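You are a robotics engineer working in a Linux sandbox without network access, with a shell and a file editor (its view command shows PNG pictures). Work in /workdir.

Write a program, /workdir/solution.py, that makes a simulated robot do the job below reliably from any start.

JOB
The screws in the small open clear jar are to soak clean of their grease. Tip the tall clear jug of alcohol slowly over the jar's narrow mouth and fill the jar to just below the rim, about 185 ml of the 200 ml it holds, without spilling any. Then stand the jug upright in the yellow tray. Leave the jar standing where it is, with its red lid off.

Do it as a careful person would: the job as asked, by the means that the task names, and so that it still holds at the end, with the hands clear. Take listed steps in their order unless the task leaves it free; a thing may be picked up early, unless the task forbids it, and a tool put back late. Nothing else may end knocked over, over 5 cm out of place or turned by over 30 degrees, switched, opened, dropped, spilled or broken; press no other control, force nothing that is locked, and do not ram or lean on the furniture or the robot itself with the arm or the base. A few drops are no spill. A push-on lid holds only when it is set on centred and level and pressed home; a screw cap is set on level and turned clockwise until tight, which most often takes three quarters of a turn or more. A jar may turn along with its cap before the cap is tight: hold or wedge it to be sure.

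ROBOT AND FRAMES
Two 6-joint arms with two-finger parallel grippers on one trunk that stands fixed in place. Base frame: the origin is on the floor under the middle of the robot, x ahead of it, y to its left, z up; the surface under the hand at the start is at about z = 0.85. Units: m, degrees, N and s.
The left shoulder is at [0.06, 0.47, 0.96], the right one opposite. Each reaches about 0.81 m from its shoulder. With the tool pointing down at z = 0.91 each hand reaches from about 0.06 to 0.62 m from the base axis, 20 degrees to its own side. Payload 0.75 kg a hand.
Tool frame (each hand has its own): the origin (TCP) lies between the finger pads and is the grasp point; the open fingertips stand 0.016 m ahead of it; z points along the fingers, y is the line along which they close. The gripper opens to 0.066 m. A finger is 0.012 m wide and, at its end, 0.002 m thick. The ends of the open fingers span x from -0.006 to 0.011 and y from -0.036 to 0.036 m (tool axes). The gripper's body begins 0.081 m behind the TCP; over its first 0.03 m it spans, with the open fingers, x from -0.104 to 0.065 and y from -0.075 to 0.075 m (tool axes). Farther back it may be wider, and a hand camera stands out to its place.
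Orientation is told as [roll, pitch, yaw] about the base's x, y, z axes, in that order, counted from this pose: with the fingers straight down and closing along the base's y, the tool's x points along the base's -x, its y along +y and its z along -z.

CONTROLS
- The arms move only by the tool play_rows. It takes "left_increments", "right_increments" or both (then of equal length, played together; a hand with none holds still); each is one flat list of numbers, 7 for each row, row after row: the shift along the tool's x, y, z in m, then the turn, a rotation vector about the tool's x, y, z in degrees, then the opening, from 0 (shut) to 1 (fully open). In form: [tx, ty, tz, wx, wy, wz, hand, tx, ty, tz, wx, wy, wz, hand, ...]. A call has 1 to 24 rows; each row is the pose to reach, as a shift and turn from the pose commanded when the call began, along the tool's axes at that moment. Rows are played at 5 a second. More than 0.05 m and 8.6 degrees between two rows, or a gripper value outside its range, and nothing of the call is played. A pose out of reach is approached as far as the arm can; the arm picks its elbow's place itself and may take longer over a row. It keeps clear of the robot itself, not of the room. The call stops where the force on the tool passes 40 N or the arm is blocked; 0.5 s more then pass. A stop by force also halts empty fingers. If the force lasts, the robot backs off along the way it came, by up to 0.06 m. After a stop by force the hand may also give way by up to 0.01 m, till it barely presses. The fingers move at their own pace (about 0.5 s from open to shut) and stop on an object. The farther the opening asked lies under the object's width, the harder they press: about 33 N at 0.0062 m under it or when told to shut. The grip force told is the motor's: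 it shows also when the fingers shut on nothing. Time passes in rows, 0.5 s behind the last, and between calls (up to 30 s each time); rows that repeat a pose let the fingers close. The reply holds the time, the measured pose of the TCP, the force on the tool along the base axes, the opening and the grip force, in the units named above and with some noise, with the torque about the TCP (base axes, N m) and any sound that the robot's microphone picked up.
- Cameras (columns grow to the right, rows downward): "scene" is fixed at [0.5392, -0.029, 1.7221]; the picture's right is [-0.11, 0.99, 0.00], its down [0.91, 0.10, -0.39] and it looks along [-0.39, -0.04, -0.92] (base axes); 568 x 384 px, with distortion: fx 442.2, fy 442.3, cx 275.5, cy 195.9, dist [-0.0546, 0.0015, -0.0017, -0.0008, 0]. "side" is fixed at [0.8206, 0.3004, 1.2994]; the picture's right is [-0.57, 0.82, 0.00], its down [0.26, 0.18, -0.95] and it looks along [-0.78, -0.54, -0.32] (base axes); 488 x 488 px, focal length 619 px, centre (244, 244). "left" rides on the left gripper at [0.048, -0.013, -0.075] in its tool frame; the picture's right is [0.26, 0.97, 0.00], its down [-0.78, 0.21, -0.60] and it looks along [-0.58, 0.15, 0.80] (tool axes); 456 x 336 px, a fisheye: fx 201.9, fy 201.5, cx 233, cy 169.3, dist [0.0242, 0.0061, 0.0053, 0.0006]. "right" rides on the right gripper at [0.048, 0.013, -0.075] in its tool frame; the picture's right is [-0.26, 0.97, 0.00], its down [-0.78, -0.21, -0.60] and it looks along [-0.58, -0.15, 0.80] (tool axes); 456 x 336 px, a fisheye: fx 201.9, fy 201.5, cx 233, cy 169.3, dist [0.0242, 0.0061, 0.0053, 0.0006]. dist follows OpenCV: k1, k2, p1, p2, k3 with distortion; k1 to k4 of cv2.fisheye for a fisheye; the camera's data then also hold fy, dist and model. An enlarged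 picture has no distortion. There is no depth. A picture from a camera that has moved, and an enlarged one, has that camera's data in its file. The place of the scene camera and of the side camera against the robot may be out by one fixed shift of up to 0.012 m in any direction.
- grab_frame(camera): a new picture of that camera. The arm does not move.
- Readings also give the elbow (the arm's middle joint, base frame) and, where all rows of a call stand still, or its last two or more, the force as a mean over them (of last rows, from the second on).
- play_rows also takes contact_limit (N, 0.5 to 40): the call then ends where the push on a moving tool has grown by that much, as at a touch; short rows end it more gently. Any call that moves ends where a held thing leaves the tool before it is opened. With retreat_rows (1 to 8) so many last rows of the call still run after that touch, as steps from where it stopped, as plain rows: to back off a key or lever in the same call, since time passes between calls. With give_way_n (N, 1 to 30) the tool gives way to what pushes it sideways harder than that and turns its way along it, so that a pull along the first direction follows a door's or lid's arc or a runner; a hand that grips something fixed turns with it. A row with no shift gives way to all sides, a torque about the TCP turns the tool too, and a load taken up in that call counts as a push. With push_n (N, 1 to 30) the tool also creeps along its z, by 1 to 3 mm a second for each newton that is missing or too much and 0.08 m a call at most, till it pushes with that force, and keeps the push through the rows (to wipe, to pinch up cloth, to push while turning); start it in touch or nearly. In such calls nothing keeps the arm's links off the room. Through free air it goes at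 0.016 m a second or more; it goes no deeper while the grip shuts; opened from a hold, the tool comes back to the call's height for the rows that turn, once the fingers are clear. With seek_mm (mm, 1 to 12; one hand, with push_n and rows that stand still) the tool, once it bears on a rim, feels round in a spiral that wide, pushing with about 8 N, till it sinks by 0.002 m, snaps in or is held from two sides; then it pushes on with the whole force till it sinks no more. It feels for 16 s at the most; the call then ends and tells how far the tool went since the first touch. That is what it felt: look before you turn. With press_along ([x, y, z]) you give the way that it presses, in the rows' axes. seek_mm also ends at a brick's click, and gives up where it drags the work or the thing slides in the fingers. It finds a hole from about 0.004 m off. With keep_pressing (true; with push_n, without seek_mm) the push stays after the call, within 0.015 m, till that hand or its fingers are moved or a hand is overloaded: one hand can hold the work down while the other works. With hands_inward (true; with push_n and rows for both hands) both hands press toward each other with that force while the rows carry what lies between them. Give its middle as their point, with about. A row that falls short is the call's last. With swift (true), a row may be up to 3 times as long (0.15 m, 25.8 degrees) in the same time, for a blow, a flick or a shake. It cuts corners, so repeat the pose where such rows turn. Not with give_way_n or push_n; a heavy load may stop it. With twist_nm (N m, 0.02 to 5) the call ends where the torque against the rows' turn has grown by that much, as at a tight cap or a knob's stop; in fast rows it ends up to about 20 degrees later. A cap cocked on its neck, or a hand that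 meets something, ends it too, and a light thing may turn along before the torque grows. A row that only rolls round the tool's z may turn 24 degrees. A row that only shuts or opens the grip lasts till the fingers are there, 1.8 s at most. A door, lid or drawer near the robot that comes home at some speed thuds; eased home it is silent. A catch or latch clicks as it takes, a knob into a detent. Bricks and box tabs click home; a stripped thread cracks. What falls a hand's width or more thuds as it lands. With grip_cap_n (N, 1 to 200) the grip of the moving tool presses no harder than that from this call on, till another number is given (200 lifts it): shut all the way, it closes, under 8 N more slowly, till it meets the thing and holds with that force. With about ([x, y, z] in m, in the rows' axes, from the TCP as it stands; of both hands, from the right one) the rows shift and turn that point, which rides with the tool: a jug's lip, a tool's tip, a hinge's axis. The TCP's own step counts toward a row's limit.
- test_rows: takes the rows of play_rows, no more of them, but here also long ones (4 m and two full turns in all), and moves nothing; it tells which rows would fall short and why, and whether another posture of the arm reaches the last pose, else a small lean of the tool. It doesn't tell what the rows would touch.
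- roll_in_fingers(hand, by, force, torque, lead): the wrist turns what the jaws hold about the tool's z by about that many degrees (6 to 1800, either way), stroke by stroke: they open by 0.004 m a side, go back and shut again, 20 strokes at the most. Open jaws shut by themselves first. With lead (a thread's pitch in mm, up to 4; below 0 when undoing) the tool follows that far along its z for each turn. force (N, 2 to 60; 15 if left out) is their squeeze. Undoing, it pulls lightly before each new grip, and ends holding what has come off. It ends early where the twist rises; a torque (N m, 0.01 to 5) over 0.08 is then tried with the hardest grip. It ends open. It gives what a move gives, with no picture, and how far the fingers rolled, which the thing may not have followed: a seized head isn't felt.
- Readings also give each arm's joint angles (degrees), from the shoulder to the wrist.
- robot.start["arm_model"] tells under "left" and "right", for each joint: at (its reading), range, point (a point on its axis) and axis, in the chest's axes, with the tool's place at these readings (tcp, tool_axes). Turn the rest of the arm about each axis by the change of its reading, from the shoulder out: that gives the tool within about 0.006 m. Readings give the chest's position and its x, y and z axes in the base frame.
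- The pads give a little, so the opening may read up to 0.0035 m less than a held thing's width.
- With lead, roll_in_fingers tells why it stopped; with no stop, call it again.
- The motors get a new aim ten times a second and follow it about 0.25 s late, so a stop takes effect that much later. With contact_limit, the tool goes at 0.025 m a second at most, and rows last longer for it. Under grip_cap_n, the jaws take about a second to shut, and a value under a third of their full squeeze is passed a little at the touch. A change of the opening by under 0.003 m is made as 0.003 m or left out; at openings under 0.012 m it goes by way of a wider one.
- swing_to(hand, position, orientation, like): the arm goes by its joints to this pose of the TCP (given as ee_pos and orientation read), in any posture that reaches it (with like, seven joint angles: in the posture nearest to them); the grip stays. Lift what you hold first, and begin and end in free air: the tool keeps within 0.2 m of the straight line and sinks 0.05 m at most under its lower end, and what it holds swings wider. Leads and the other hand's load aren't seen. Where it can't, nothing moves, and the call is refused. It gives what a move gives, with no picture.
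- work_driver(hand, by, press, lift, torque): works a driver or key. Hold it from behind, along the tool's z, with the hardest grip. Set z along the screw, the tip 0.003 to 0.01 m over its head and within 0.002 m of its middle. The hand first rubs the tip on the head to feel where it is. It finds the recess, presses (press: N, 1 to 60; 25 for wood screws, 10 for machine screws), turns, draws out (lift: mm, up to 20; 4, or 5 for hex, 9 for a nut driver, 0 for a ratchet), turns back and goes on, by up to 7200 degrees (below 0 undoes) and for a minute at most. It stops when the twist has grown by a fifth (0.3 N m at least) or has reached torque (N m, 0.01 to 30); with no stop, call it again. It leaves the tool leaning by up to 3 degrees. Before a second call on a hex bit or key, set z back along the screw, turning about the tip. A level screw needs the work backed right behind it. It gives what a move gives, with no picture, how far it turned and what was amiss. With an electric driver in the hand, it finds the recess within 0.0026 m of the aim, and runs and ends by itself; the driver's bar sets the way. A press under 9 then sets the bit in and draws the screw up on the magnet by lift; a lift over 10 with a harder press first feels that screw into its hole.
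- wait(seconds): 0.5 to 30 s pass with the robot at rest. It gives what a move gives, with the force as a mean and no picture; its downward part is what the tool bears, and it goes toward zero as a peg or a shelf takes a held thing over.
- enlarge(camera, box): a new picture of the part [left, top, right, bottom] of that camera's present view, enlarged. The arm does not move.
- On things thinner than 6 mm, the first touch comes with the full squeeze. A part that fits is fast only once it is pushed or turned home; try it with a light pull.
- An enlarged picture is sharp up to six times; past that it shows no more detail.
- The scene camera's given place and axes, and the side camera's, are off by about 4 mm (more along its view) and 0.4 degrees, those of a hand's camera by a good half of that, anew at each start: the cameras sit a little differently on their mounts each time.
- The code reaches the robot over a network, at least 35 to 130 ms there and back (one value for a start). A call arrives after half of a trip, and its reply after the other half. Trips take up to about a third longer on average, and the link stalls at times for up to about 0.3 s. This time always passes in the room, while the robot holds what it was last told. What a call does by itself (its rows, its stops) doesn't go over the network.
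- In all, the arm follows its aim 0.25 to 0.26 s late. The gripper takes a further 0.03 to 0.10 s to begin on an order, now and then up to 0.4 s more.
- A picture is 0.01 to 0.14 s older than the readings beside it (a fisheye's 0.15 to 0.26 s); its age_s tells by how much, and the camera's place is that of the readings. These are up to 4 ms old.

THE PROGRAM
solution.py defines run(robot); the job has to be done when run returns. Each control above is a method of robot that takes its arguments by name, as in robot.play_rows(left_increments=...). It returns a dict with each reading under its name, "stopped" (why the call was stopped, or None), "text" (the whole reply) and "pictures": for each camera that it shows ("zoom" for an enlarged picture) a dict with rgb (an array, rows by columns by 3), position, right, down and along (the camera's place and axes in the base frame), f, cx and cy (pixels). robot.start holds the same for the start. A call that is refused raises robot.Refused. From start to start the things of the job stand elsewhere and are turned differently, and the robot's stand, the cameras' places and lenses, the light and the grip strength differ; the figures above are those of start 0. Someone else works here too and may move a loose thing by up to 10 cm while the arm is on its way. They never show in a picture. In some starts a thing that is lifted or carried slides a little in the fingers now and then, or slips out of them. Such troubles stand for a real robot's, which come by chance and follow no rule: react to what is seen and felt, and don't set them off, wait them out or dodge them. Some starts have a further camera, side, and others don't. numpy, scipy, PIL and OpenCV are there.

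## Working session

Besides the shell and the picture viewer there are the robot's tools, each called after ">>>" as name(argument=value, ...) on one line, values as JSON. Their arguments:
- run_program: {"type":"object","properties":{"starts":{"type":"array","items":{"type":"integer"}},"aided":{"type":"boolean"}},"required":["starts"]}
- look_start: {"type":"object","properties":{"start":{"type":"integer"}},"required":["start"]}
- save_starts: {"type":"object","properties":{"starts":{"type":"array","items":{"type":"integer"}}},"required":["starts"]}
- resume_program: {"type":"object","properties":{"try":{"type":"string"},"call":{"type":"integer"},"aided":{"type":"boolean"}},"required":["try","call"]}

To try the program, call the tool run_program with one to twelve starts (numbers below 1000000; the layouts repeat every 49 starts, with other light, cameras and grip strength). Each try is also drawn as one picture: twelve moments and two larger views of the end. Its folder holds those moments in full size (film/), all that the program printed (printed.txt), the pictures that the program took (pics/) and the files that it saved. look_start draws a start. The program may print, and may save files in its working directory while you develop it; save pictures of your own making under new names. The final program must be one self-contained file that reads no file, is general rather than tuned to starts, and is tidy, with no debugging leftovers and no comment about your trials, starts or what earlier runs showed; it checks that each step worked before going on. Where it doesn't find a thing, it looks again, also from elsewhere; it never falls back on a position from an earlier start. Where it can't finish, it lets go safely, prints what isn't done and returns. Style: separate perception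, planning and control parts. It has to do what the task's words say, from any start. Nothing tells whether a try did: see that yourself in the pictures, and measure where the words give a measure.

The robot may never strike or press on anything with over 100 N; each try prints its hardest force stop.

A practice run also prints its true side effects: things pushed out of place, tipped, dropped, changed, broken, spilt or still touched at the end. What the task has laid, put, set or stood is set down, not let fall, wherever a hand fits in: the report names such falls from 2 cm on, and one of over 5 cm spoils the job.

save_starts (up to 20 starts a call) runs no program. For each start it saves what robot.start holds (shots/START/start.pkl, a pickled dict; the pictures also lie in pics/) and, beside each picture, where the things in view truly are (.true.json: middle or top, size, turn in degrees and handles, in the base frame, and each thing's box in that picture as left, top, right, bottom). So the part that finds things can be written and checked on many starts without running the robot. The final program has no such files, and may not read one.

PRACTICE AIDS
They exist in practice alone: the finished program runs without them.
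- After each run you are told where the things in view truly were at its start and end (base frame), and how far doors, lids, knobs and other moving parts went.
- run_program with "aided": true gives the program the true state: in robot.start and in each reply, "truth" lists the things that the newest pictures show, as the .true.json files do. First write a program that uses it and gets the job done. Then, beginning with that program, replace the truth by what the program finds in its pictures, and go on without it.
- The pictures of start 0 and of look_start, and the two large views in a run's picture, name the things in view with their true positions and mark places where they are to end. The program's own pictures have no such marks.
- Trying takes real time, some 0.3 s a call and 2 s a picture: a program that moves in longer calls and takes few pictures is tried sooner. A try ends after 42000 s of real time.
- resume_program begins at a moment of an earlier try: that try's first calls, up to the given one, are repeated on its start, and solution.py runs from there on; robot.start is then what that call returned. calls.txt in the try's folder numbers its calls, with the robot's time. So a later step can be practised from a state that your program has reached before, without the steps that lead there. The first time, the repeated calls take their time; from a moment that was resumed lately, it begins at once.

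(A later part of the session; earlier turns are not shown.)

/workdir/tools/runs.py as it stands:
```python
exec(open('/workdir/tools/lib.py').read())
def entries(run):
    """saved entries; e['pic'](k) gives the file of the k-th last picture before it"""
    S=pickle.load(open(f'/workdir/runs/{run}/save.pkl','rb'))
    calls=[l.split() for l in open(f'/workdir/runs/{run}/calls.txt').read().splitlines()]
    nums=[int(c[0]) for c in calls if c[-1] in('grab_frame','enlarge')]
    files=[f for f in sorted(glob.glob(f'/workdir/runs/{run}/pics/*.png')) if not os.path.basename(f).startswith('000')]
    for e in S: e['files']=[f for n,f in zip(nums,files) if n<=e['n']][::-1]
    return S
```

```bash
cd /workdir; cat src/g_arm.py src/h_survey.py src/i_carry.py
```

```text
# ================================================================ control: one arm

TOOL_DOWN = np.diag([-1.0, 1.0, -1.0])
JOINT_PLAY = np.radians([0.2, 1.0, 0.4, 0.35, 0.35, 0.4])


class Setback(Exception):
    """A step did not work out; the job is taken up again from a fresh look at the bench."""


class Slip(Setback):
    """The jug slid in the fingers or left them."""


def stretches(path, speed, rate):
    """Cuts a dense path into eased runs of rows, one for each call; speed and rate of turn are peak values."""
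    distance, angle = separation(path[:-1], path[1:])
    times = np.append(0, np.cumsum(np.maximum(distance / speed, angle / rate) + 1e-9))
    rows = np.pi / 2 * ROWS_PER_SECOND * times[-1]
    calls = int(rows // ROWS_PER_CALL) + 1
    for call in range(calls):
        wanted = (call + eased(max(2, int(rows / calls) + 1))) / calls * times[-1]
        places = np.minimum(np.interp(wanted, times, np.arange(len(path))), len(path) - 1 - 1e-6)
        yield [blend(path[int(i)], path[int(i) + 1], [i % 1])[0] for i in places]


def take_picture(robot, camera):
    return View(robot.grab_frame(camera=camera)["pictures"][camera])


def enlarge(robot, camera, view, point, reach):
    """An enlarged picture of what lies round a point, for a camera that has not moved since it took view."""
    return View(robot.enlarge(camera=camera, box=view.box_around(point, reach))["pictures"]["zoom"])


class Arm:
    """Moves one arm along tool poses, leading each joint by what its friction and load hold back."""

    def __init__(self, robot, name):
        self.robot, self.name = robot, name
        self.links = Linkage(robot.start, name)
        self.opening = 1.0
        self.take_reading(robot.start)
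        self.mount = inverse(View(robot.start["pictures"][name]).pose()) @ self.pose
        self.command = self.pose
        self.sag = np.radians([0.0, -0.7, 0.0, 0.0, 0.0, 0.0])

    def take_reading(self, reply):
        R = Rotation.from_euler("xyz", reply[self.name + "_orientation"], degrees=True).as_matrix()
        self.pose = pose(R @ TOOL_DOWN, reply[self.name + "_ee_pos"])
        self.gap = reply[self.name + "_finger_gap"]

    def look(self):
        view = take_picture(self.robot, self.name)
        self.pose = view.pose() @ self.mount
        return view

    def play(self, commands):
        """Sends one command a row."""
        steps = inverse(self.command) @ np.array(commands)
        rows = np.column_stack([origin(steps), Rotation.from_matrix(steps[:, :3, :3]).as_rotvec(degrees=True),
                                np.full(len(steps), self.opening)])
        try:
            reply = self.robot.play_rows(**{self.name + "_increments": rows.ravel().tolist()})
        except self.robot.Refused as refusal:
            raise Setback(f"a move of the {self.name} arm was refused ({refusal})") from None
        self.take_reading(reply)
        if reply["stopped"]:
            self.command = self.links.tool(self.links.joints(self.pose) + self.sag)
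            raise Setback(f"the {self.name} arm was stopped ({reply['stopped']})")
        self.command = commands[-1]

    def lead(self, poses):
        """The commands under which the tool should pass through these poses, and each joint's last sense."""
        held = self.links.joints(self.pose)
        offset = self.links.joints(self.command) - held
        commands, sense = [], np.zeros(6)
        for wanted in self.links.joints(np.array(poses)):
            moving = np.abs(wanted - held) > np.radians(0.06)
            sense = np.where(moving, np.sign(wanted - held), sense)
            aim = np.where(sense != 0, self.sag + sense * JOINT_PLAY, offset)
            offset = offset + np.clip(aim - offset, -np.radians(1.3), np.radians(1.3))
            held = np.where(moving, wanted, held)
            commands.append(self.links.tool(held + offset))
        return commands, sense

    def follow(self, poses, in_free_air=True):
        """Plays one pose a row; in free air, it learns each joint's sag from how far it trails its command."""
        before = self.links.joints(self.pose)
        commands, sense = self.lead(poses)
        self.play(commands)
        if in_free_air:
            now = self.links.joints(self.pose)
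            lag = self.links.joints(self.command) - now
            slid = (np.abs(now - before) > np.radians(0.15)) & (sense != 0)
            self.sag = np.where(slid, lag - sense * JOINT_PLAY, np.clip(self.sag, lag - JOINT_PLAY, lag + JOINT_PLAY))

    def glide(self, path, speed, rate):
        for poses in stretches(path, speed, rate):
            self.follow(poses)

    def move(self, T, speed=0.08, rate=20.0):
        self.glide(np.array([self.pose, T]), speed, rate)

    def swing(self, T):
        self.glide(self.links.by_joints(self.pose, T), 0.17, 32.0)

    def park(self):
        parked = self.links.tool(PARK_JOINTS)
        if separation(self.pose, parked)[0] > 0.04:
            self.swing(parked)

    def set_opening(self, *openings):
        for self.opening in openings:
            self.play([self.command] * 3)
# ================================================================ control: looking over the bench

JAR_FOUND, JUG_FOUND, TRAY_FOUND = 0.6, 0.5, 0.6
LOOKOUTS = np.radians([[-30, -10, 70, 0, 115, -30], [-60, 10, 50, 0, 115, -60]])


def find_jar(view, closer):
    """The centre of the jar's ring, or None. closer(point, reach) gives an enlarged picture."""
    fits = [fit_ring(view, standing(place), 0.008, *view.doubt()) for place in jar_candidates(view)]
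    for ring, share in sorted(fits, key=lambda fit: -fit[1])[:2]:
        if share > 0.3:
            ring, share = fit_ring(closer(origin(ring), 0.06), ring, 0.006, *view.doubt())
            if share > JAR_FOUND:
                return view.at_height(origin(ring), TABLE_Z + RING_HEIGHT)
    return None


def find_jug(view, closer, hints):
    """The centre of the standing jug's rim, or None. hints are places where it was last stood."""
    fits = [fit_jug(view, standing(place), 0.025, *view.doubt()) for place in [*hints, *jug_candidates(view)]]
    for jug, quality in sorted(fits, key=lambda fit: -fit[1])[:3]:
        if quality > 0.3:
            jug = standing(view.at_height(origin(jug), TABLE_Z + JUG_HEIGHT))
            jug, quality = fit_jug(closer(origin(jug) - 0.05 * UP, 0.09), jug, 0.012, *view.doubt())
            if quality > JUG_FOUND:
                return view.at_height(origin(jug), TABLE_Z + JUG_HEIGHT)
    return None


def viewpoints(robot, arms):
    """Names cameras one after another: the fixed ones, then those on the hands, each brought over the bench."""
    yield "scene"
    if "side" in robot.start["pictures"]:
        yield "side"
    for arm in arms:
        mirror = np.array([arm.links.side, 1, 1, 1, 1, arm.links.side])
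        for joints in LOOKOUTS:
            arm.swing(arm.links.tool(joints * mirror))
            yield arm.name
        arm.park()


def survey(robot, arms, hints):
    """Finds the jug, the jar and the tray with the arms out of the way."""
    for arm in arms:
        arm.park()
    jug = jar = tray = overview = None
    for camera in viewpoints(robot, arms):
        view = take_picture(robot, camera)
        overview = overview or view

        def closer(point, reach):
            return enlarge(robot, camera, view, point, reach)

        jar = find_jar(view, closer) if jar is None else jar
        jug = find_jug(view, closer, hints) if jug is None else jug
        if tray is None:
            tray, share = find_tray(view)
            tray = tray if share > TRAY_FOUND else None
        missing = [name for name, found in (("jug", jug), ("jar", jar), ("tray", tray)) if found is None]
        if not missing:
            for arm in arms:
                arm.park()
            return Bench(jug, jar, tray, Clutter(overview, jug, jar), overview)
    raise Setback("no camera shows the " + " or the ".join(missing))
# ================================================================ control: the jug in a hand

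OPEN, HALF_SHUT, SHUT = 0.7, 0.3, 0.0
STANDING_FIT, HELD_FIT = 0.45, 0.36
LEAST_GAP, LEAST_DEPTH = 0.001, 0.013


class Carrier:
    """One arm picking up, carrying and setting down the jug.

    An arm's readings are a little off, so it works in its own frame: offset takes the bench's places there.
    """

    def __init__(self, arm, other, bench):
        self.arm, self.other, self.bench = arm, other, bench
        self.grip, self.quality, self.pinched, self.round_wall = None, 1.0, False, False
        self.offset, self.up_at_zero_waist, self.volume = np.zeros(3), UP, None

    def holding(self):
        return self.pinched and self.arm.gap > LEAST_GAP

    def jug(self):
        return self.arm.pose @ self.grip.held

    def up_at(self, tool):
        """The vertical as the arm reads it near a tool pose: its errors turn with the waist."""
        return turn(UP, self.arm.links.waist(tool)) @ self.up_at_zero_waist

    def headroom(self, jugs):
        return self.bench.headroom(shifted(jugs, -self.offset))

    def hovering(self, jug):
        """The jug's pose straight above another, as low as it may be carried there."""
        return shifted(jug, -self.headroom(jug) * UP)

    def sight_standing(self, jug, reach, lean):
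        view = self.arm.look()
        jug, quality = fit_jug(view, jug, reach, reach, lean)
        if quality < STANDING_FIT:
            raise Setback("the jug is not where it stood")
        return view, jug

    def reach_for(self, lean):
        """Brings the open fingers above the jug's wall, and measures how much the jug holds."""
        arm, links = self.arm, self.arm.links
        self.grip = Grip.pinch(links, lean)
        jug = self.grip.stand(self.bench.jug)[0][0]
        arm.opening = OPEN
        arm.swing(links.drawn_back(self.grip.tool(jug), 13))
        view, jug = self.sight_standing(jug, 0.035, 0.1)
        surfaces = [jug_surface(view, jug)]
        self.grip = reaching_pinch(links, lean, surfaces[0][0], jug)
        if self.grip is None:
            raise Setback("the jug is out of reach")
        arm.move(shifted(self.grip.tool(jug), (self.grip.depth() + FINGERS_CLEAR) * axis_of(jug)))
        view, jug = self.sight_standing(jug, 0.012, 0.05)
        surfaces.append(jug_surface(view, jug))
        self.volume = jug_volume(max(surfaces, key=lambda surface: surface[1])[0])
        self.grip.up, self.offset = axis_of(jug), origin(jug) - self.bench.jug
        self.up_at_zero_waist = turn(UP, -links.waist(arm.pose)) @ axis_of(jug)
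        return jug

    def pinch(self, jug):
        """Lowers the fingers round the standing jug's wall and closes them."""
        self.round_wall = True
        for _ in range(3):
            self.arm.move(self.grip.tool(jug), 0.05)
            _, jug = self.sight_standing(jug, 0.006, 0.02)
            if separation(self.arm.pose, self.grip.tool(jug))[0] < 0.003:
                break
        self.grip = Grip(self.arm.links, inverse(self.arm.pose) @ jug, self.grip.up)
        self.arm.set_opening(HALF_SHUT, SHUT)
        self.pinched = True
        self.check_hold()

    def rise(self):
        """Lifts the jug till it is high enough to be carried."""
        for _ in range(3):
            if self.headroom(self.jug()) > -0.003:
                break
            self.arm.move(self.grip.tool(self.hovering(self.jug())), 0.04)
            self.track()

    def pick_up(self, lean):
        self.pinch(self.reach_for(lean))
        self.rise()
        self.check_hold()

    def track(self):
        """Takes note of how the jug sits in the fingers, and returns the picture that shows it."""
        if not self.holding():
            raise Slip("the jug is no longer in the fingers")
        view = self.arm.look()
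        jug, quality = refine_jug(view, [self.jug()])
        if quality < self.quality - 0.05:
            jug, quality = search_held_jug(view, self.jug(), origin(self.arm.pose))
        if quality > HELD_FIT:
            self.grip.held, self.quality = inverse(self.arm.pose) @ jug, quality
        return view

    def check_hold(self):
        view = self.track()
        if self.grip.depth() < LEAST_DEPTH:
            raise Slip("the jug has slid too far in the fingers")
        return view

    def carry(self, goal, checked=True):
        """Takes the jug to a pose, looking at it after each stretch; after a slide, the way is planned anew."""
        for _ in range(5):
            held = self.grip.held
            path = plan_carry(self.grip, self.jug(), goal, self.bench.jar + self.offset, self.headroom,
                              self.other.links.balls(self.other.pose))
            if path is None:
                raise Setback("there is no free way for the jug")
            for poses in stretches(path, 0.11, 22.0):
                self.arm.follow(poses)
                self.check_hold() if checked else self.track()
                if separation(held, self.grip.held)[0] > 0.008:
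                    break
            if separation(self.arm.pose, path[-1])[0] < 0.02:
                return
            self.rise()
        raise Setback("the jug does not get to its place")

    def standing_at(self, spots, costs):
        """The jug's pose, in this arm's frame, at the best of the bench's spots that it reaches."""
        jug = best_stand(self.grip, spots + self.offset, costs, 4.0)
        if jug is None:
            raise Setback("there is no place for the jug within reach")
        self.grip.up = self.up_at(self.grip.tool(jug))
        return pose(turn_onto(axis_of(jug), self.grip.up) @ jug[:3, :3], origin(jug))

    def to_spot(self, costs=None, checked=True):
        """Carries the jug over a free spot of the bench, by default a near one."""
        spots, crowding = self.bench.free_spots()
        if costs is None:
            costs = crowding + 8 * norm(spots + self.offset - origin(self.jug()))
        jug = self.standing_at(spots, costs)
        self.carry(self.hovering(jug), checked)
        return jug

    def tray_moved(self):
        """Looks whether the tray has been moved, and takes its new place if that shows well enough."""
        view = take_picture(self.arm.robot, "scene")
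        if newly_yellow(self.bench.overview, view) < 0.0008:
            return False
        self.bench.overview = view
        self.bench.tray, share = find_tray(view)
        if share < 0.8:
            raise Setback("the tray is not where it stood")
        return True

    def to_tray(self):
        """Carries the jug over the tray."""
        self.tray_moved()
        for _ in range(3):
            jug = self.standing_at(*tray_spots(self.bench.tray))
            self.carry(self.hovering(jug), checked=False)
            if not self.tray_moved():
                return jug
        raise Setback("the tray does not stay in its place")

    def set_down(self, jug):
        """Lowers the jug from above a standing pose till the arm trails because the jug stands, and lets go."""
        arm, up = self.arm, axis_of(jug)
        arm.move(self.grip.tool(shifted(jug, 0.016 * up)), 0.05)
        self.track()
        start = arm.pose
        for depth in np.arange(0.008, 0.06, 0.008):
            before, aim = arm.pose, shifted(start, -depth * up)
            arm.follow(blend(shifted(aim, 0.008 * up), aim, np.arange(1, 5) / 4), in_free_air=False)
            if (origin(arm.pose) - origin(aim)) @ up > 0.007 and (origin(before) - origin(arm.pose)) @ up < 0.003:
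                break
        else:
            raise Setback("the jug does not come to stand")
        place = origin(self.jug()) - self.offset
        self.let_go()
        return place

    def let_go(self):
        """Opens the fingers, unless the jug has left them, and draws them up out of the jug."""
        arm = self.arm
        if self.holding():
            arm.set_opening(0.15, OPEN)
        self.pinched = False
        arm.move(shifted(arm.pose, (self.grip.depth() + FINGERS_CLEAR) * self.grip.up), 0.05)
        self.round_wall = False
        arm.move(arm.links.drawn_back(arm.pose, 8), 0.12)
```

```bash
cd /workdir; cat src/j_pour.py src/k_job.py; cat exp/dev3.py; cat my/t9.py
```

```text
# ================================================================ control: the pour

WANTED_ML, ENOUGH_ML, FIRST_PORTION_ML = 184.0, 176.0, 120.0
LEVEL_FOUND = 0.1


class Filling:
    """How much the jar holds so far, and whether a camera has confirmed that."""

    def __init__(self):
        self.ml, self.seen = 0.0, True

    def done(self):
        return self.ml >= ENOUGH_ML


class Pour:
    """Tips the jug over the jar while the other hand's camera watches.

    ring is the jar's ring in the pouring arm's frame, seen_ring the same in the watching arm's frame.
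    """

    def __init__(self, carrier, filling):
        self.carrier, self.filling = carrier, filling
        self.arm, self.watcher = carrier.arm, carrier.other
        self.plan = self.wide = self.ring = self.seen_ring = None
        self.failed_yaws = []

    def brim(self):
        return tilt_holding(self.carrier.volume)

    def look_for_jar(self):
        """Takes the jar's new place if the scene camera shows it elsewhere."""
        robot, bench = self.arm.robot, self.carrier.bench
        scene = take_picture(robot, "scene")
        jar = find_jar(scene, lambda point, reach: enlarge(robot, "scene", scene, point, reach))
        if jar is not None and 0.005 < norm(jar - bench.jar) < 0.13:
            bench.jar = jar

    def take_places(self):
        """Brings the jug to its waiting place and the other hand to where it sees the jar."""
        carrier, bench = self.carrier, self.carrier.bench
        jar = bench.jar + carrier.offset
        carrier.grip.up = carrier.up_at(carrier.grip.tool(self.plan.stage))
        carrier.carry(self.plan.stage)
        self.watcher.swing(self.plan.watch)
        self.wide = self.watcher.look()
        ring, share = fit_ring(self.closer(bench.jar, 0.085), standing(bench.jar), 0.04, 0.03, 0.1)
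        if share > 0.4:
            ring, share = fit_ring(self.closer(origin(ring), 0.05), ring, 0.004, 0.015, 0.1)
        if share < JAR_FOUND:
            raise Setback("the jar is not where it stood")
        self.ring, self.seen_ring = standing(jar, carrier.grip.up), facing(ring, self.plan.stage)

    def closer(self, point, reach):
        return enlarge(self.arm.robot, self.watcher.name, self.wide, point, reach)

    def sight_from_side(self, reach):
        """The lip's state in the watching camera, and the way along its line of sight per unit of sideways offset."""
        jug = self.carrier.jug()
        zoom = self.closer(apply(self.seen_ring, [-0.025, 0, 0.025]), 0.085)
        ring, share = fit_ring(zoom, self.seen_ring)
        if share < 0.35 or norm(origin(ring) - origin(self.seen_ring)) > 0.008:
            raise Setback("the jar has moved")
        guess = self.seen_ring @ inverse(facing(self.ring, jug)) @ jug
        fitted, quality = fit_jug(zoom, guess, 0.004 + reach, 0.0, 0.03 if reach else 0.01)
        seen, expected = lip_state(self.seen_ring, fitted), lip_state(self.ring, jug)
        sight = np.append(apply(inverse(self.seen_ring), zoom.position), 0)
        sight /= sight[1]
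        change = seen - expected - (seen - expected)[1] * sight
        if (quality < 0.3 or norm(change[:3]) > 0.006 + reach or abs(change[3]) > 2.5 + 300 * reach or
                abs(seen[1] - expected[1]) > 0.015 + reach):
            return None
        if reach:
            self.seen_ring = facing(self.seen_ring, fitted)
        return seen, sight

    def offset_from_hand(self, view, seen, sight):
        """The lip's sideways offset at which the pouring hand's camera shows the far part of the ring."""
        offsets = np.arange(-0.025, 0.025, 0.0005)
        ring = ring_for(seen - seen[1] * sight, self.carrier.jug(), axis_of(self.ring))
        points, tangents = ring_curve(ring)
        scale = view.pixels_per_metre(origin(ring))
        scores = placed_scores(view, points - offsets[:, None, None] * (ring[:3, :3] @ sight[:3]), tangents,
                               ring_evidence(view, scale, 0.001 * scale))
        return offsets[scores.argmax()] if scores.max() > 0.14 else None

    def offset_from_above(self, seen):
        """The lip's sideways offset in the scene camera, against where that last saw the jar."""
        bench, jug = self.carrier.bench, self.carrier.jug()
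        ring = facing(standing(bench.jar), jug)
        guess = ring @ inverse(ring_for(seen, jug, axis_of(self.ring))) @ jug
        zoom = enlarge(self.arm.robot, "scene", bench.overview, origin(guess) - 0.05 * axis_of(guess), 0.09)
        fitted, quality = fit_jug(zoom, guess, 0.01, 0.0, 0.04)
        lip = zoom.at_height(lip_of(fitted, UP), bench.jar[2] + seen[2])
        ahead, beside, _ = apply(inverse(facing(ring, fitted)), lip)
        return beside if quality > 0.2 and abs(ahead - seen[0]) < 0.007 else None

    def measure(self, reach=0.0):
        """Updates the ring's pose from the cameras; tells whether they show it and agree.

        With a reach, the ring is searched that far off, and three cameras vote on the sideways offset.
        """
        view = self.carrier.check_hold()
        jug, found, agreed = self.carrier.jug(), self.sight_from_side(reach), False
        if found:
            (seen, sight), expected = found, lip_state(self.ring, jug)
            beside, agreed = expected[1], True
            if reach:
                votes = [seen[1], self.offset_from_hand(view, seen, sight), self.offset_from_above(seen)]
                votes = np.array([vote for vote in votes if vote is not None])
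                beside = np.median(votes)
                agreed = (np.abs(votes - beside) < 0.005).sum() > 1
            change = seen + (beside - seen[1]) * sight - expected
            trust = [1, 1, 1, 0.7] if reach > 0.01 else [0.8, 0.6, 0.8, 0.5 if reach else 0.2]
            self.ring = ring_for(expected + trust * change, jug, axis_of(self.ring))
        return agreed

    def line_up(self):
        """Brings the lip down over the mouth at a tilt just short of pouring."""
        yaw, brim = self.plan.yaw, self.brim()
        self.carrier.carry(approach_pose(self.ring, yaw, brim))
        agreed = self.measure(0.02) or self.measure(0.02)
        for tilt, raised in ((brim - 5, 0.008), (brim - 2, 0.0)):
            if agreed:
                self.arm.move(self.carrier.grip.tool(pouring_pose(self.ring, yaw, tilt, brim, raised)), 0.02, 4.0)
                agreed = self.measure(0.004) or self.measure(0.004)
        if not agreed:
            raise Setback("the cameras do not agree that the lip is over the jar")

    def tilt(self):
        return angle_between(axis_of(self.ring), axis_of(self.carrier.jug()))

    def take_stock(self, amount, doubt):
        """Books an amount as poured, and puts that right by the level that the watching camera shows."""
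        self.carrier.volume -= amount
        self.filling.ml += amount
        views = []
        for _ in range(4):
            views.append(self.closer(apply(self.seen_ring, -0.015 * UP), 0.055))
            time.sleep(0.08)
        ml, clearness = jar_content(views, self.seen_ring, self.filling.ml, doubt)
        self.filling.seen = clearness > LEVEL_FOUND
        if self.filling.seen:
            self.filling.ml = ml

    def portion(self, wanted):
        """Pours in one steady move that ends with the flow cut off, and then reads the level."""
        carrier = self.carrier
        jugs, amount = plan_portion(self.ring, self.plan.yaw, carrier.volume, self.tilt(), wanted)
        tools = carrier.grip.tool(jugs)
        if self.arm.links.ease(tools).min() < -2:
            raise Setback("the pour is out of reach")
        try:
            self.arm.follow(tools)
        except Setback:
            amount = max(carrier.volume - jug_holds(self.tilt()), 0.0)
            if carrier.holding():
                self.stop_flow()
            self.take_stock(amount, 40.0)
            raise
        self.take_stock(amount, 12.0)

    def stop_flow(self):
        """Tips the jug back about its lip from wherever it is, rising so that its wall stays clear of the jar."""
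        up, jug = axis_of(self.ring), self.carrier.jug()
        lip, back = lip_of(jug, up), turn(np.cross(axis_of(jug), up), CUT_OFF_TILT * CUT_OFF)
        self.arm.follow(pose(back, lip - back @ lip + np.outer(0.01 * CUT_OFF, up)) @ self.arm.pose)

    def fill(self):
        """Pours the greater part, then what the level shows to be missing."""
        for _ in range(4):
            goal = FIRST_PORTION_ML if self.filling.ml < FIRST_PORTION_ML - 40 else WANTED_ML
            self.portion(goal - self.filling.ml)
            if self.filling.done():
                return
            if not (self.measure() or self.measure(0.008)):
                raise Setback("the lip is no longer seen over the jar")
        raise Setback("the level in the jar does not rise")

    def withdraw(self):
        """Raises the jug off the jar and sends the watching hand away."""
        if self.carrier.holding() and self.ring is not None:
            self.carrier.track()
            self.carrier.carry(self.plan.stage, checked=False)
        self.watcher.park()

    def run(self):
        """Fills the jar; where the cameras fail to guide the lip, it tries from another direction."""
        carrier, bench = self.carrier, self.carrier.bench
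        while not self.filling.done():
            self.look_for_jar()
            self.ring = None
            self.plan = plan_pour(carrier.grip, self.watcher.links, bench.jar + carrier.offset, self.brim(),
                                  bench.clutter.room, 4.0, self.failed_yaws)
            if self.plan is None:
                raise Setback("the jar is out of reach")
            try:
                self.take_places()
                self.line_up()
                self.fill()
            except Setback as setback:
                self.failed_yaws.append(self.plan.yaw)
                if isinstance(setback, Slip) or not carrier.holding() or len(self.failed_yaws) > 2:
                    raise
                print("Pouring from another direction, because", setback)
            finally:
                self.withdraw()
# ================================================================ control: the job

MOST_LEGS, MOST_SETBACKS = 14, 7


class Job:
    def __init__(self, robot):
        self.robot = robot
        self.arms = {name: Arm(robot, name) for name in ("left", "right")}
        self.filling, self.in_tray = Filling(), False
        self.brim, self.hints, self.failed, self.carrier = tilt_holding(270.0), [], [], None

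    def done(self):
        return self.filling.done() and self.in_tray

    def step(self):
        """Looks over the bench and, unless the job is done, takes the jug one leg further."""
        arms = list(self.arms.values())
        bench = survey(self.robot, arms, self.hints)
        self.in_tray = bench.in_tray(bench.jug, -0.008)
        if self.done():
            return
        leg = plan_leg([arm.links for arm in arms], bench, self.brim, self.filling.done(), self.failed)
        if leg is None:
            raise Setback("no hand reaches far enough")
        other = next(arm for arm in arms if arm.name != leg.name)
        self.carrier, self.in_tray = Carrier(self.arms[leg.name], other, bench), False
        try:
            self.travel(leg, self.carrier)
        except Setback as setback:
            if not isinstance(setback, Slip):
                self.failed.append((leg.name, leg.lean))
            raise

    def travel(self, leg, carrier):
        carrier.pick_up(leg.lean)
        self.brim = tilt_holding(carrier.volume)
        if leg.pours:
            Pour(carrier, self.filling).run()
        self.hints = [carrier.set_down(carrier.to_tray() if leg.to_tray else carrier.to_spot(leg.spot_costs))]

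    def free_hands(self):
        """Stands a jug that is still held on the bench and draws the fingers out; tells whether that worked."""
        carrier = self.carrier
        for _ in range(3):
            try:
                if carrier and carrier.holding():
                    carrier.other.park()
                    carrier.track()
                    carrier.rise()
                    self.hints = [carrier.set_down(carrier.to_spot(checked=False))]
                elif carrier and carrier.round_wall:
                    self.hints = [origin(carrier.jug()) * [1, 1, 0] + (TABLE_Z + JUG_HEIGHT) * UP]
                    carrier.let_go()
                for arm in self.arms.values():
                    arm.park()
                return True
            except Setback as setback:
                print("The hands are not yet free, because", setback)
        return False

    def report(self):
        amount = f"about {self.filling.ml:.0f} ml" + ("" if self.filling.seen else " (reckoned, not seen)")
        if self.done():
            print(f"Done: the jar holds {amount} and the jug stands in the tray.")
        if not self.filling.done():
            print(f"Not done: the jar is not full, it holds {amount}.")
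        if not self.in_tray:
            print("Not done: the jug is not seen standing in the tray.")


def run(robot):
    job, setbacks = Job(robot), 0
    for _ in range(MOST_LEGS):
        try:
            job.step()
        except Setback as setback:
            print("A step failed, because", setback)
            setbacks += 1
            if not job.free_hands() or setbacks == MOST_SETBACKS:
                break
        if job.done():
            break
    else:
        job.free_hands()
    job.report()
# ---- dev instrumentation
import time as _time, pickle as _pickle, os as _os, traceback as _tb
np.set_printoptions(precision=4,suppress=True,linewidth=200)
try: START=int(_os.getcwd().split('start')[-1])
except Exception: START=-1
_log=open('log.txt','w');_T=[0.0,0]
def log(*a):
    print('%5.1f #%d'%tuple(_T),*a,file=_log);_log.flush()
def mm(v): return np.round(np.asarray(v)*1000,1)
def st(s): return '[%5.1f %5.1f %5.1f %5.1f]'%(s[0]*1e3,s[1]*1e3,s[2]*1e3-15.5,s[3])
class Logged:
    def __init__(s,robot): s._r=robot;s.start=robot.start;s.Refused=robot.Refused;s.t0=_time.time();s.last=robot.start
    def __getattr__(s,k):
        def call(**kw):
            r=getattr(s._r,k)(**kw);_T[1]+=1;s.last=r
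            if r.get('t'): _T[0]=r['t']
            return r
        return call
def thing(r,name):
    for t in r.get('truth',[]):
        if t['name']==name: return t
def wrap(owner,name,after):
    f=owner[name] if isinstance(owner,dict) else getattr(owner,name)
    def g(*a,**k):
        t=_time.process_time()
        try: r=f(*a,**k)
        except Setback as e:
            log(name,'SETBACK',e);raise
        x=after(r,*a)
        if x is not None: log(name,x,'(%.2fs)'%(_time.process_time()-t))
        return r
    if isinstance(owner,dict): owner[name]=g
    else: setattr(owner,name,g)
G=globals();SAVE=[]
def keep(kind,**k):
    SAVE.append(dict(kind=kind,t=_T[0],n=_T[1],**k))
def dump(): _pickle.dump(SAVE,open('save.pkl','wb'))
def _wet(b,robot):
    for dx in (-0.07,0.07): enlarge(robot,'scene',b.overview,b.jar*[1,1,0]+[dx,0,0.85],0.085);keep('wet',jar=b.jar)
    dump();return ''
wrap(G,'survey',lambda b,*a:_wet(b,a[0])+f'jug {mm(b.jug)} jar {mm(b.jar)} tray {mm(origin(b.tray))}')
wrap(G,'plan_leg',lambda l,*a:l and f'{l.name} lean {l.lean} pours {l.pours} tray {l.to_tray} cost {l.cost:.1f}')
wrap(G,'fit_jug',lambda r,v,g,*a:(keep('fit_jug',guess=g,fit=r[0],q=r[1]),None if not v.fisheye else f'{mm(origin(r[0])-origin(g))} lean {angle_between(axis_of(r[0]),axis_of(g)):.1f} q {r[1]:.2f}')[1])
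wrap(G,'jug_surface',lambda r,v,j:(keep('surface',jug=j,r=r),f'{mm(r[0])} V {jug_volume(r[0]):.0f} score {r[1]:.2f}')[1])
wrap(G,'search_held_jug',lambda r,v,g,*a:f'{mm(origin(r[0])-origin(g))} q {r[1]:.2f}')
wrap(G,'find_tray',lambda r,v,*a:f'{mm(origin(r[0]))} share {r[1]:.2f} ')
wrap(Carrier,'track',lambda r,c:(keep('track',jug=c.jug(),tool=c.arm.pose),f'centre {mm(origin(c.grip.held))} axis {np.round(axis_of(c.grip.held),3)} depth {mm(c.grip.depth())} q {c.quality:.2f} gap {c.arm.gap} tilt {angle_between(axis_of(c.jug()),c.grip.up):.1f} '+str((thing(c.arm.robot.last,"alcohol jug") or {}).get("tilt","")))[1])
wrap(Carrier,'reach_for',lambda r,c,*a:f'offset {mm(c.offset)} up {c.grip.up} V {c.volume:.0f}')
wrap(Carrier,'set_down',lambda r,c,j:f'at {mm(r)} vs plan {mm(r+c.offset-origin(j))}')
wrap(Carrier,'let_go',lambda r,c:'')
wrap(Arm,'follow',lambda r,a,p,*k:f'{a.name} n {len(p)} err {mm(origin(a.pose)-origin(p[-1]))} {separation(a.pose,p[-1])[1]:.1f} ease {a.links.ease(np.array(p)).min():.0f} z {a.pose[2,3]:.4f}')
wrap(Pour,'take_places',lambda r,p:f'yaw {p.plan.yaw} brim {p.brim():.1f} seen {mm(origin(p.seen_ring)-p.carrier.bench.jar)} {axis_of(p.seen_ring)} eye {wrapped(azimuth(p.wide.position-origin(p.seen_ring))-p.plan.yaw):.0f} {norm(p.wide.position-origin(p.seen_ring)):.2f}')
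_M={}
def _side(r,p,reach):
    _M.clear();_M['exp']=lip_state(p.ring,p.carrier.jug());_M['obs']=r and r[0]
    keep('side',ring=p.seen_ring,exp=_M['exp'],obs=_M['obs'])
wrap(Pour,'sight_from_side',_side)
wrap(Pour,'offset_from_hand',lambda r,*a:_M.update(hand=r))
wrap(Pour,'offset_from_above',lambda r,*a:_M.update(above=r))
def _m(r,p,*a):
    jug=p.carrier.jug();s=lip_state(p.ring,jug)
    keep('measure',ring=p.seen_ring,state=s,jug=jug,myring=p.ring,**_M)
    sl=np.radians(90-s[3])-JUG_TAPER;c=(s[2]-RING_TO_MOUTH-(JAR_NECK_R+s[0])*np.tan(sl))*np.cos(sl)
    votes=' '.join(f'{k} '+('-' if _M[k] is None else '%.1f'%(_M[k]*1e3)) for k in('hand','above') if k in _M)
    return f'{int(r)} exp {st(_M["exp"])} obs {"-" if _M["obs"] is None else st(_M["obs"])} -> {st(s)} gap {c*1e3:.1f} {votes}'
wrap(Pour,'measure',_m)
def _pp(r,ring,yaw,volume,start,wanted):
    t=angle_between(axis_of(ring),axis_of(r[0]));keep('portion',volume=volume,start=start,wanted=wanted,tilts=t,amount=r[1])
    return f'V {volume:.0f} brim {tilt_holding(volume):.1f} start {start:.1f} peak {t.max():.1f} rows {len(t)} amount {r[1]:.0f}'
wrap(G,'plan_portion',_pp)
wrap(G,'jar_content',lambda r,views,ring,exp,doubt:(keep('level',ring=ring,expected=exp,result=r,count=len(views)),dump(),f'expected {exp:.0f} seen {r[0]:.0f} level {np.interp(r[0],JAR_VOLUMES,LEVELS)*1e3:.1f} clear {r[1]:.2f}')[2])
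wrap(G,'newly_yellow',lambda r,*a:'%.5f'%r)
def _withdraw(p):
    if p.carrier.holding() and p.ring is not None:
        p.carrier.track();log('tilt after %.1f'%p.tilt())
        p.carrier.carry(p.plan.stage,checked=False)
        p.closer(apply(p.seen_ring,-0.015*UP),0.055);keep('calm',ring=p.seen_ring)
    p.watcher.park()
Pour.withdraw=_withdraw
_play=Arm.play
def _p(a,c):
    q0=a.links.joints(a.pose);c0=a.links.joints(a.command);_play(a,c)
    SAVE.append(dict(kind='play',t=_T[0],n=_T[1],name=a.name,q0=q0,c0=c0,c=a.links.joints(np.array(c)),q=a.links.joints(a.pose),gap=a.gap,read=a.robot.last[a.name+'_joint angles'],force=a.robot.last[a.name+'_contact_force']))
Arm.play=_p
_run=run
def run(robot):
    robot=Logged(robot)
    try: _run(robot)
    except Exception:
        log(_tb.format_exc());print(_tb.format_exc()[-600:])
    keep('end');dump();log('end real %.0f'%(_time.time()-robot.t0))
exec(open('tools/lib.py').read())
class Fake:
    """clutter from the truth"""
    def __init__(s,T):
        s.B=[(np.array(t['centre']),np.array(t['size'][:2])/2,t['yaw']) for t in T if t['name'] not in('alcohol jug','screw jar') and 0.85<t['centre'][2]<0.9]
    def room(s,p):
        d=np.minimum(p[...,0]-0.22,1.0)
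        for c,h,y in s.B:
            q=np.abs((p-c)@turn(UP,y))[...,:2]-h;d=np.minimum(d,norm(np.maximum(q,0)))
        return d
def bench_of(s):
    T={}
    for g in glob.glob(f'shots/{s}/pics/*.true.json'):
        for t in json.load(open(g))['things']:
            if 'centre' in t and 'size' in t and 'yaw' in t: T[(t['name'],tuple(t['centre']))]=t
    L=list(T.values());N={t['name']:t for t in L}
    jug=np.array(N['alcohol jug']['centre'])+[0,0,.06];jar=np.array(N['screw jar']['centre']);jar[2]=.917;tr=N['kitting tray']
    return Bench(jug,jar,pose(turn(UP,tr['yaw']),np.array(tr['centre'])+[0,0,.015]),Fake(L),None)
start=pickle.load(open('shots/0/start.pkl','rb'));LK={n:Linkage(start,n) for n in('left','right')}
def desc(g,w):
    if w is None: return 'X'
    j=w@g.held;f=apply(j,-JUG_HEIGHT*UP)
    return '[%d %d]'%(norm(np.diff(f,axis=0)).sum()*100,(f[:,2].max()-.85)*100)
if __name__=='__main__':
  for s in map(int,sys.argv[1:]):
    b=bench_of(s);filled=False;out=[];t0=time.time()
    hov=lambda j: shifted(j,-b.headroom(j)*UP)
    for k in range(4):
        leg=plan_leg(list(LK.values()),b,52,filled,[])
        if leg is None: out.append('NONE');break
        g=Grip.pinch(LK[leg.name],leg.lean);o=LK['left' if leg.name=='right' else 'right'];park=o.balls(o.tool(PARK_JOINTS))
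        J,e=g.stand(b.jug);J=hov(J[0]);txt=f'{leg.name[0].upper()}{leg.lean} c{leg.cost:.1f}'
        if leg.pours:
            P=plan_pour(g,o,b.jar,52,b.clutter.room);filled=True
            eye=apply(P.watch,o.camera)-b.jar
            w1=plan_carry(g,J,P.stage,b.jar,b.headroom,park);A=approach_pose(standing(b.jar),P.yaw,52)
            w2=plan_carry(g,P.stage,A,b.jar,b.headroom,o.balls(P.watch))
            w3=plan_carry(g,pouring_pose(standing(b.jar),P.yaw,68,70,0.004),P.stage,b.jar,b.headroom,o.balls(P.watch))
            txt+=f' pour c{P.cost:.1f} eye {wrapped(azimuth(eye)-P.yaw):.0f}/{norm(eye):.2f} '+''.join(desc(g,w) for w in(w1,w2,w3));J=P.stage
        G=best_stand(g,*tray_spots(b.tray)) if leg.to_tray else best_stand(g,b.free_spots()[0],leg.spot_costs)
        w=plan_carry(g,J,hov(G),b.jar,b.headroom,park)
        txt+=(' tray' if leg.to_tray else ' spot %.2f,%.2f r%.3f'%(*origin(G)[:2],b.clutter.room(origin(G))))+desc(g,w)
        out.append(txt);b.jug=origin(G)
        if leg.to_tray: break
    print(s,' | '.join(out),'t %.1f'%(time.time()-t0))
```

```bash
cd /workdir; cat my/x3.py; cat tools/lib.py; cat my/x6.py; cat my/x5.py; cat my/t14.py
```

```text
src=open('my/t9.py').read().split("if __name__")[0];exec(src)
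print(LK['left'].upper,LK['left'].fore,LK['left'].hand,start['arm_model']['left']['range'])
B=sorted([(s,bench_of(s)) for s in range(39)],key=lambda x:-min(norm((x[1].jar-L.shoulder)[:2]) for L in LK.values()))
for s,b in B[:16]:
    name=min(LK,key=lambda n:norm((b.jar-LK[n].shoulder)[:2]))
    L=LK[name];o=LK['left' if name=='right' else 'right'];txt=''
    for lean,psi in((0,0),(0,40),(10,0),(10,40),(20,0),(20,40),(30,0)):
        g=Grip.pinch(L,lean);ring=standing(b.jar);tilts=np.linspace(50,82,8)
        az=azimuth(L.shoulder-b.jar);best={2:0,3:0}
        for d in range(-100,101,5):
          for sg in(1,-1):
            yaw=az+d
            jugs=pouring_pose(ring,yaw,tilts,52)@pose(turn(UP,sg*psi),np.zeros(3));T=g.tool(jugs);q=np.degrees(L.joints(T))
            rate=np.abs(np.diff(q,axis=0)).max()/(tilts[1]-tilts[0])
            if L.ease(T).min()>=0:
                for r in best:
                    if rate<=r: best[r]=max(best[r],q[:,2].min())
        txt+=' | L%d p%d %2d %2d'%(lean,psi,best[2],best[3])
    print('%2d'%s,'%.2f %5.2f d %.3f'%(*b.jar[:2],norm((b.jar-L.shoulder)[:2])),name[0],txt)
print([round(min(norm((x[1].jar-L.shoulder)[:2]) for L in LK.values()),2) for x in B])
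import glob,json,sys,pickle,time,os
sys.path.insert(0,'/workdir/tools')
from tile import tile
exec(''.join(open(f).read() for f in sorted(glob.glob('/workdir/src/*.py'))))
np.set_printoptions(precision=4,suppress=True,linewidth=170)
def load(f):
    p=json.load(open(f[:-4]+'.json'));p['rgb']=cv2.imread(f)[:,:,::-1].copy();return View(p)
def draw(v,sets,k=2,box=None,gain=1.0,rad=4):
    im=cv2.resize(np.clip(v.rgb[:,:,::-1]*gain,0,255).astype(np.uint8),None,fx=k,fy=k,interpolation=cv2.INTER_CUBIC)
    cols=[(0,255,0),(255,255,0),(0,255,255),(255,0,255),(255,128,0),(0,128,255)]
    for i,X in enumerate(sets):
        for a,b in (v.project(X) if np.shape(X)[-1]==3 else np.array(X)).reshape(-1,2):
            if abs(a)<5000 and abs(b)<5000: cv2.circle(im,(int(round((a*k-.5)*4)),int(round((b*k-.5)*4))),rad,cols[i%6],-1,cv2.LINE_AA,2)
    if box: im=im[int(box[1]*k):int(box[3]*k),int(box[0]*k):int(box[2]*k)]
    return np.ascontiguousarray(im)
def tool_of(v,name):
    sg=1 if name=='left' else -1
    C=np.array([[0.26*sg,0.97,0],[-0.78,0.21*sg,-0.6],[-0.58,0.15*sg,0.8]]);U,_,V=np.linalg.svd(C);C=U@V
    R=v.axes.T@C;return pose(R,v.position-R@[0.048,-0.013*sg,-0.075])
import pickle,numpy as np
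np.set_printoptions(precision=2,suppress=True,linewidth=200)
R=pickle.load(open('my/lags.pkl','rb'))
for j in(0,1,2,3,4,5):
    r=[x for x in R if x['sense'][j]!=0 and x['r'][1]>0.3]
    y=np.array([x['lag'][j] for x in r]);s=np.array([x['sense'][j] for x in r]);h=np.array([x['held'] for x in r],float)
    rw=np.array([x['r'][1] for x in r])-0.45;sp=np.array([abs(x['dlast'][j]) for x in r]);dq=np.array([abs(x['dq'][j]) for x in r])
    keys=sorted({(x['run'],x['name']) for x in r});K=np.array([[(x['run'],x['name'])==k for k in keys] for x in r],float)
    for nm,f in(('dq',np.tanh(dq/5)),('last',np.tanh(sp/1.5))):
        A=np.column_stack([rw,h,s,s*rw,s*h,s*f,f,K]);co=np.linalg.lstsq(A,y,rcond=None)[0];res=y-A@co
        print('joint',j,nm,len(r),'sag: %.2f(sd %.2f) + %.2f rw + %.2f h %.2f f| play %.2f + %.2f rw + %.2f h %.2f f'%(co[7:].mean(),co[7:].std(),*co[:2],co[6],*co[2:6]),'res %.2f'%res.std())
exec(open('/workdir/tools/runs.py').read())
start=pickle.load(open('shots/0/start.pkl','rb'));LK={n:Linkage(start,n) for n in('left','right')}
np.set_printoptions(precision=2,suppress=True,linewidth=200)
R=[]
for run in sorted(glob.glob('runs/009*')+glob.glob('runs/010*')+glob.glob('runs/011*')):
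    S=pickle.load(open(run+'/save.pkl','rb'));prev={}
    for i,e in enumerate(S):
        if e['kind']!='play': continue
        L=LK[e['name']];c=np.degrees(np.vstack([e['c0'],e['c']]));q=np.degrees(e['q']);q0=np.degrees(e['q0'])
        T=L.tool(e['q'])
        held=e['gap']<0.012 and e['gap']>0.001
        if held and origin(T)[2]<0.962: continue
        # last sense of the command
        d=c[-1]-c[max(len(c)-5,0)];mono=np.all(np.diff(c[-5:],axis=0)*np.sign(d)>=-0.01,0)
        sense=np.where(mono&(np.abs(d)>0.15)&((q-q0)*np.sign(d)>0.2),np.sign(d),0)
        sh=L.shoulder;out=heading(q[0]);up,fo,ac=L.limbs(*e['q'][:3]);el=sh+L.upper*up;wr=L.wrist(T);com=apply(T,[0,-0.04*L.side*-1,0.045])
        R.append(dict(dq=q-q0,rows=len(c)-1,dlast=c[-1]-c[max(len(c)-4,0)],run=run[5:],name=e['name'],held=held,sense=sense,lag=c[-1]-q,q=q,r=[(p-sh)@out for p in(el,wr,origin(T))],n=e['n']))
pickle.dump(R,open('my/lags.pkl','wb'))
for j in range(6):
  print('joint',j)
  for held in(False,True):
    for sg in(1,-1):
        r=[x for x in R if x['held']==held and x['sense'][j]==sg]
        y=np.array([x['lag'][j] for x in r]);reach=np.array([x['r'][2]-(x['r'][0] if j==2 else 0) for x in r])
        A=np.column_stack([np.ones(len(r)),reach-reach.mean()]);co=np.linalg.lstsq(A,y,rcond=None)[0]
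        print('  held' if held else '  free',sg,len(r),'mean %.2f sd %.2f | at reach %.2f slope %.2f res %.2f'%(y.mean(),y.std(),reach.mean(),co[1],(y-A@co).std()))
exec(open('tools/lib.py').read())
ring=standing(np.array([0.4,0,0.917]))
for V in (220,240,270,300,330):
    b=tilt_holding(V);start=b-2;tot=0;vol=V
    for goal in (120,184):
        jugs,a=plan_portion(ring,0.0,vol,start,goal-tot)
        t=angle_between(axis_of(jugs),UP)
        print(V,'brim %.1f'%tilt_holding(vol),'start %.1f'%start,'amount %.0f'%a,len(t),np.round(t,1))
        tot+=a;vol-=a;start=t[-1]
```

```bash
cd /workdir; cat runs/011_start25/log.txt | cut -c1-190 | head -150
```

```text
  4.4 #1 follow left n 19 err [-2.9  3.2  2.3] 1.9 ease 13 z 1.1525 (0.01s)
  8.6 #2 follow right n 18 err [-5.4 -3.1  2. ] 0.9 ease 14 z 1.1522 (0.01s)
  8.6 #5 find_tray [275.1  14.1 878.1] share 1.00  (0.45s)
  8.6 #7 survey jug [ 443.4 -123.4  970. ] jar [437.6  47.  917. ] tray [275.1  14.1 878.1] (1.37s)
  8.6 #7 plan_leg right lean 30 pours True tray True cost 2.7 (1.08s)
 16.2 #8 follow right n 21 err [-9.4 12.3 -2.2] 1.0 ease 14 z 1.0338 (0.01s)
 16.2 #9 fit_jug [-2.2  6.9  9.7] lean 3.1 q 0.70 (0.26s)
 16.2 #9 jug_surface 54.0 V 275 score 0.47 (0.01s)
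 18.4 #10 follow right n 6 err [ 0.4 -0.9 -2. ] 0.8 ease 36 z 1.0033 (0.01s)
 18.4 #11 fit_jug [-0.7  1.5 -2.8] lean 0.5 q 0.63 (0.11s)
 18.4 #11 jug_surface 54.0 V 275 score 0.47 (0.01s)
 18.4 #11 reach_for offset [-2.9  8.4  6.9] up [-0.05   -0.015   0.9986] V 275 (0.43s)
 21.0 #12 follow right n 9 err [-1.1  1.8  1.4] 0.4 ease 28 z 0.9526 (0.01s)
 21.0 #13 fit_jug [-2.3  0.1 -1.4] lean 1.0 q 0.50 (0.08s)
 22.1 #14 follow right n 2 err [-0.4 -0.5 -0.1] 0.4 ease 28 z 0.9503 (0.00s)
 22.1 #15 fit_jug [-0.  -0.5  0.5] lean 0.2 q 0.53 (0.08s)
 25.1 #18 search_held_jug [-2.5  6.4  0.8] q 0.52 (0.17s)
 25.1 #18 track centre [ -6.4 -35.9 -24.8] axis [-0.481 -0.009 -0.877] depth 25.2 q 0.52 gap 0.0076 tilt 1.1 2 (0.21s)
 27.0 #19 follow right n 5 err [ -0.2  -1.9 -12.1] 1.2 ease 29 z 0.9626 (0.01s)
 27.0 #20 track centre [ -6.9 -37.  -23.6] axis [-0.465 -0.025 -0.885] depth 25.0 q 0.51 gap 0.0068 tilt 0.3 1 (0.04s)
 28.3 #21 follow right n 3 err [ 0.4 -1.4 -0.2] 0.2 ease 33 z 0.9748 (0.01s)
 28.3 #22 track centre [ -6.9 -36.9 -23.7] axis [-0.465 -0.024 -0.885] depth 25.1 q 0.50 gap 0.0068 tilt 0.3 1 (0.04s)
 28.3 #23 track centre [ -7.  -37.  -23.6] axis [-0.466 -0.024 -0.885] depth 25.0 q 0.50 gap 0.0068 tilt 0.3 1 (0.04s)
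 33.3 #26 follow right n 17 err [ 0.  -1.2  4.1] 0.6 ease 13 z 1.0775 (0.01s)
 33.3 #27 track centre [ -7.  -37.2 -23.9] axis [-0.461 -0.022 -0.887] depth 25.3 q 0.52 gap 0.0068 tilt 26.9 27 (0.04s)
 37.6 #28 follow left n 18 err [ -2.6 -10.1  -6.4] 2.3 ease 14 z 1.1207 (0.01s)
 41.8 #29 follow left n 18 err [-2.1 -2.8 -1.1] 0.8 ease 13 z 1.0102 (0.01s)
 41.8 #32 take_places yaw -50.0 brim 54.2 seen [-5.4 -0.8  4. ] [0.0037 0.0024 1.    ] eye 116 0.24 (0.54s)
 44.5 #33 follow right n 7 err [ 2.6 -0.9 -1. ] 1.0 ease 9 z 1.0261 (0.03s)
 44.5 #34 track centre [ -7.8 -36.7 -24.1] axis [-0.459 -0.009 -0.888] depth 25.3 q 0.52 gap 0.0068 tilt 44.1 44 (0.04s)
 44.5 #35 track centre [ -7.8 -36.7 -24. ] axis [-0.46  -0.007 -0.888] depth 25.2 q 0.53 gap 0.0068 tilt 44.1 44 (0.04s)
 44.5 #37 measure 1 exp [  3.6   2.5  51.8  44.1] obs [  0.5  -0.2  53.3  45.0] -> [ -0.2   0.9  53.8  44.7] gap 22.5 hand 3.5 above 0.9 (0.23s)
 47.5 #38 follow right n 9 err [ 0.5  1.3 -1.9] 0.3 ease 10 z 1.0101 (0.11s)
 47.5 #39 track centre [ -8.  -36.7 -24. ] axis [-0.459 -0.005 -0.889] depth 25.1 q 0.51 gap 0.0066 tilt 48.4 49 (0.04s)
 47.5 #41 measure 1 exp [  0.3   1.9  31.7  49.1] obs [  2.6  -1.4  32.4  49.8] -> [  0.1   2.5  33.7  49.4] gap 11.0 hand 5.0 above 2.8 (0.22s)
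 49.7 #42 follow right n 6 err [-0.1  0.9 -6.3] 0.7 ease 13 z 0.9967 (0.07s)
 49.7 #43 track centre [ -8.2 -36.2 -24.4] axis [-0.455  0.004 -0.89 ] depth 25.3 q 0.51 gap 0.0066 tilt 50.7 51 (0.04s)
 49.7 #45 measure 1 exp [  0.5   1.0  18.1  51.7] obs [  1.3   4.0  19.3  51.0] -> [  1.2   2.8  19.1  51.3] gap -0.1 hand 5.5 above 3.0 (0.23s)
 49.7 #45 plan_portion V 275 brim 54.2 start 51.3 peak 71.3 rows 24 amount 120 (0.00s)
 55.7 #46 follow right n 24 err [ 0.3 -0.9 -2.7] 0.9 ease 19 z 1.0047 (0.36s)
 55.7 #50 jar_content expected 120 seen 92 level -32.5 clear 0.40 (0.07s)
 55.7 #51 track centre [-10.5 -34.4 -25.5] axis [-0.441  0.073 -0.895] depth 24.9 q 0.50 gap 0.0062 tilt 55.8 57 (0.05s)
 55.7 #52 measure 1 exp [  0.5   1.3  22.1  56.5] obs [  0.8   3.4  21.9  57.4] -> [  1.7   1.3  21.3  56.7] gap 4.6  (0.16s)
 55.7 #52 plan_portion V 155 brim 65.7 start 56.7 peak 81.0 rows 24 amount 92 (0.00s)
 62.3 #53 follow right n 24 err [0.1 1.1 4.1] 0.3 ease 23 z 1.0174 (0.38s)
 62.3 #57 jar_content expected 184 seen 200 level 15.5 clear 0.51 (0.08s)
 62.3 #58 track centre [-10.5 -34.5 -25.3] axis [-0.44   0.07  -0.895] depth 24.9 q 0.50 gap 0.006 tilt 69.4 71 (0.05s)
 62.3 #58 tilt after 70.2
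 67.3 #59 follow right n 16 err [-1.2 -1.3  4.5] 0.4 ease 17 z 1.0781 (0.22s)
 67.3 #60 track centre [-10.3 -34.7 -25.5] axis [-0.439  0.067 -0.896] depth 25.0 q 0.54 gap 0.006 tilt 27.5 27 (0.05s)
 71.8 #62 follow left n 18 err [-0.3  4.5  0.6] 0.5 ease 13 z 1.1233 (0.15s)
 75.9 #63 follow left n 18 err [-3.5  2.1  1.9] 1.1 ease 14 z 1.1521 (0.13s)
 75.9 #64 newly_yellow 0.00000 (0.09s)
 80.7 #65 follow right n 18 err [-0.3 -0.6  2.2] 0.8 ease 17 z 1.0069 (0.16s)
 80.7 #66 track centre [ -9.9 -34.4 -25.5] axis [-0.44   0.068 -0.895] depth 24.9 q 0.57 gap 0.006 tilt 0.5 1 (0.03s)
 80.7 #67 newly_yellow 0.00000 (0.09s)
 83.0 #68 follow right n 7 err [-0.5  0.2  3.9] 0.8 ease 38 z 0.9721 (0.08s)
 83.0 #69 track centre [ -9.9 -34.4 -25.6] axis [-0.44   0.069 -0.895] depth 24.9 q 0.59 gap 0.006 tilt 0.8 1 (0.03s)
 84.5 #70 follow right n 4 err [ 1.4 -0.7  0.7] 0.1 ease 36 z 0.9653 (0.05s)
 85.9 #71 follow right n 4 err [-0.7  0.2  0.5] 0.3 ease 35 z 0.9572 (0.04s)
 87.3 #72 follow right n 4 err [0.1 1.5 6.5] 0.7 ease 34 z 0.9552 (0.05s)
 88.7 #73 follow right n 4 err [ 0.8  3.  15.1] 1.6 ease 32 z 0.9558 (0.05s)
 93.8 #76 follow right n 8 err [-0.2 -1.4 -3.2] 0.9 ease 33 z 1.0036 (0.08s)
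 95.5 #77 follow right n 5 err [-1.1  0.1  1.3] 0.3 ease 42 z 1.0639 (0.05s)
 95.5 #77 let_go  (0.23s)
 95.5 #77 set_down at [274.8  18.2 974.6] vs plan [-0.3  4.3  3.4] (0.53s)
 98.7 #78 follow right n 13 err [ 0.2 -1.3  3.3] 0.8 ease 43 z 1.1172 (0.11s)
101.9 #79 follow right n 13 err [-0.9 -1.9  0.3] 0.9 ease 14 z 1.1505 (0.07s)
101.9 #82 find_tray [276.4  17.2 876.7] share 0.91  (0.35s)
101.9 #84 survey jug [281.7  19.7 970. ] jar [437.6  46.9 917. ] tray [276.4  17.2 876.7] (1.39s)
101.9 #84 end real 5024
```

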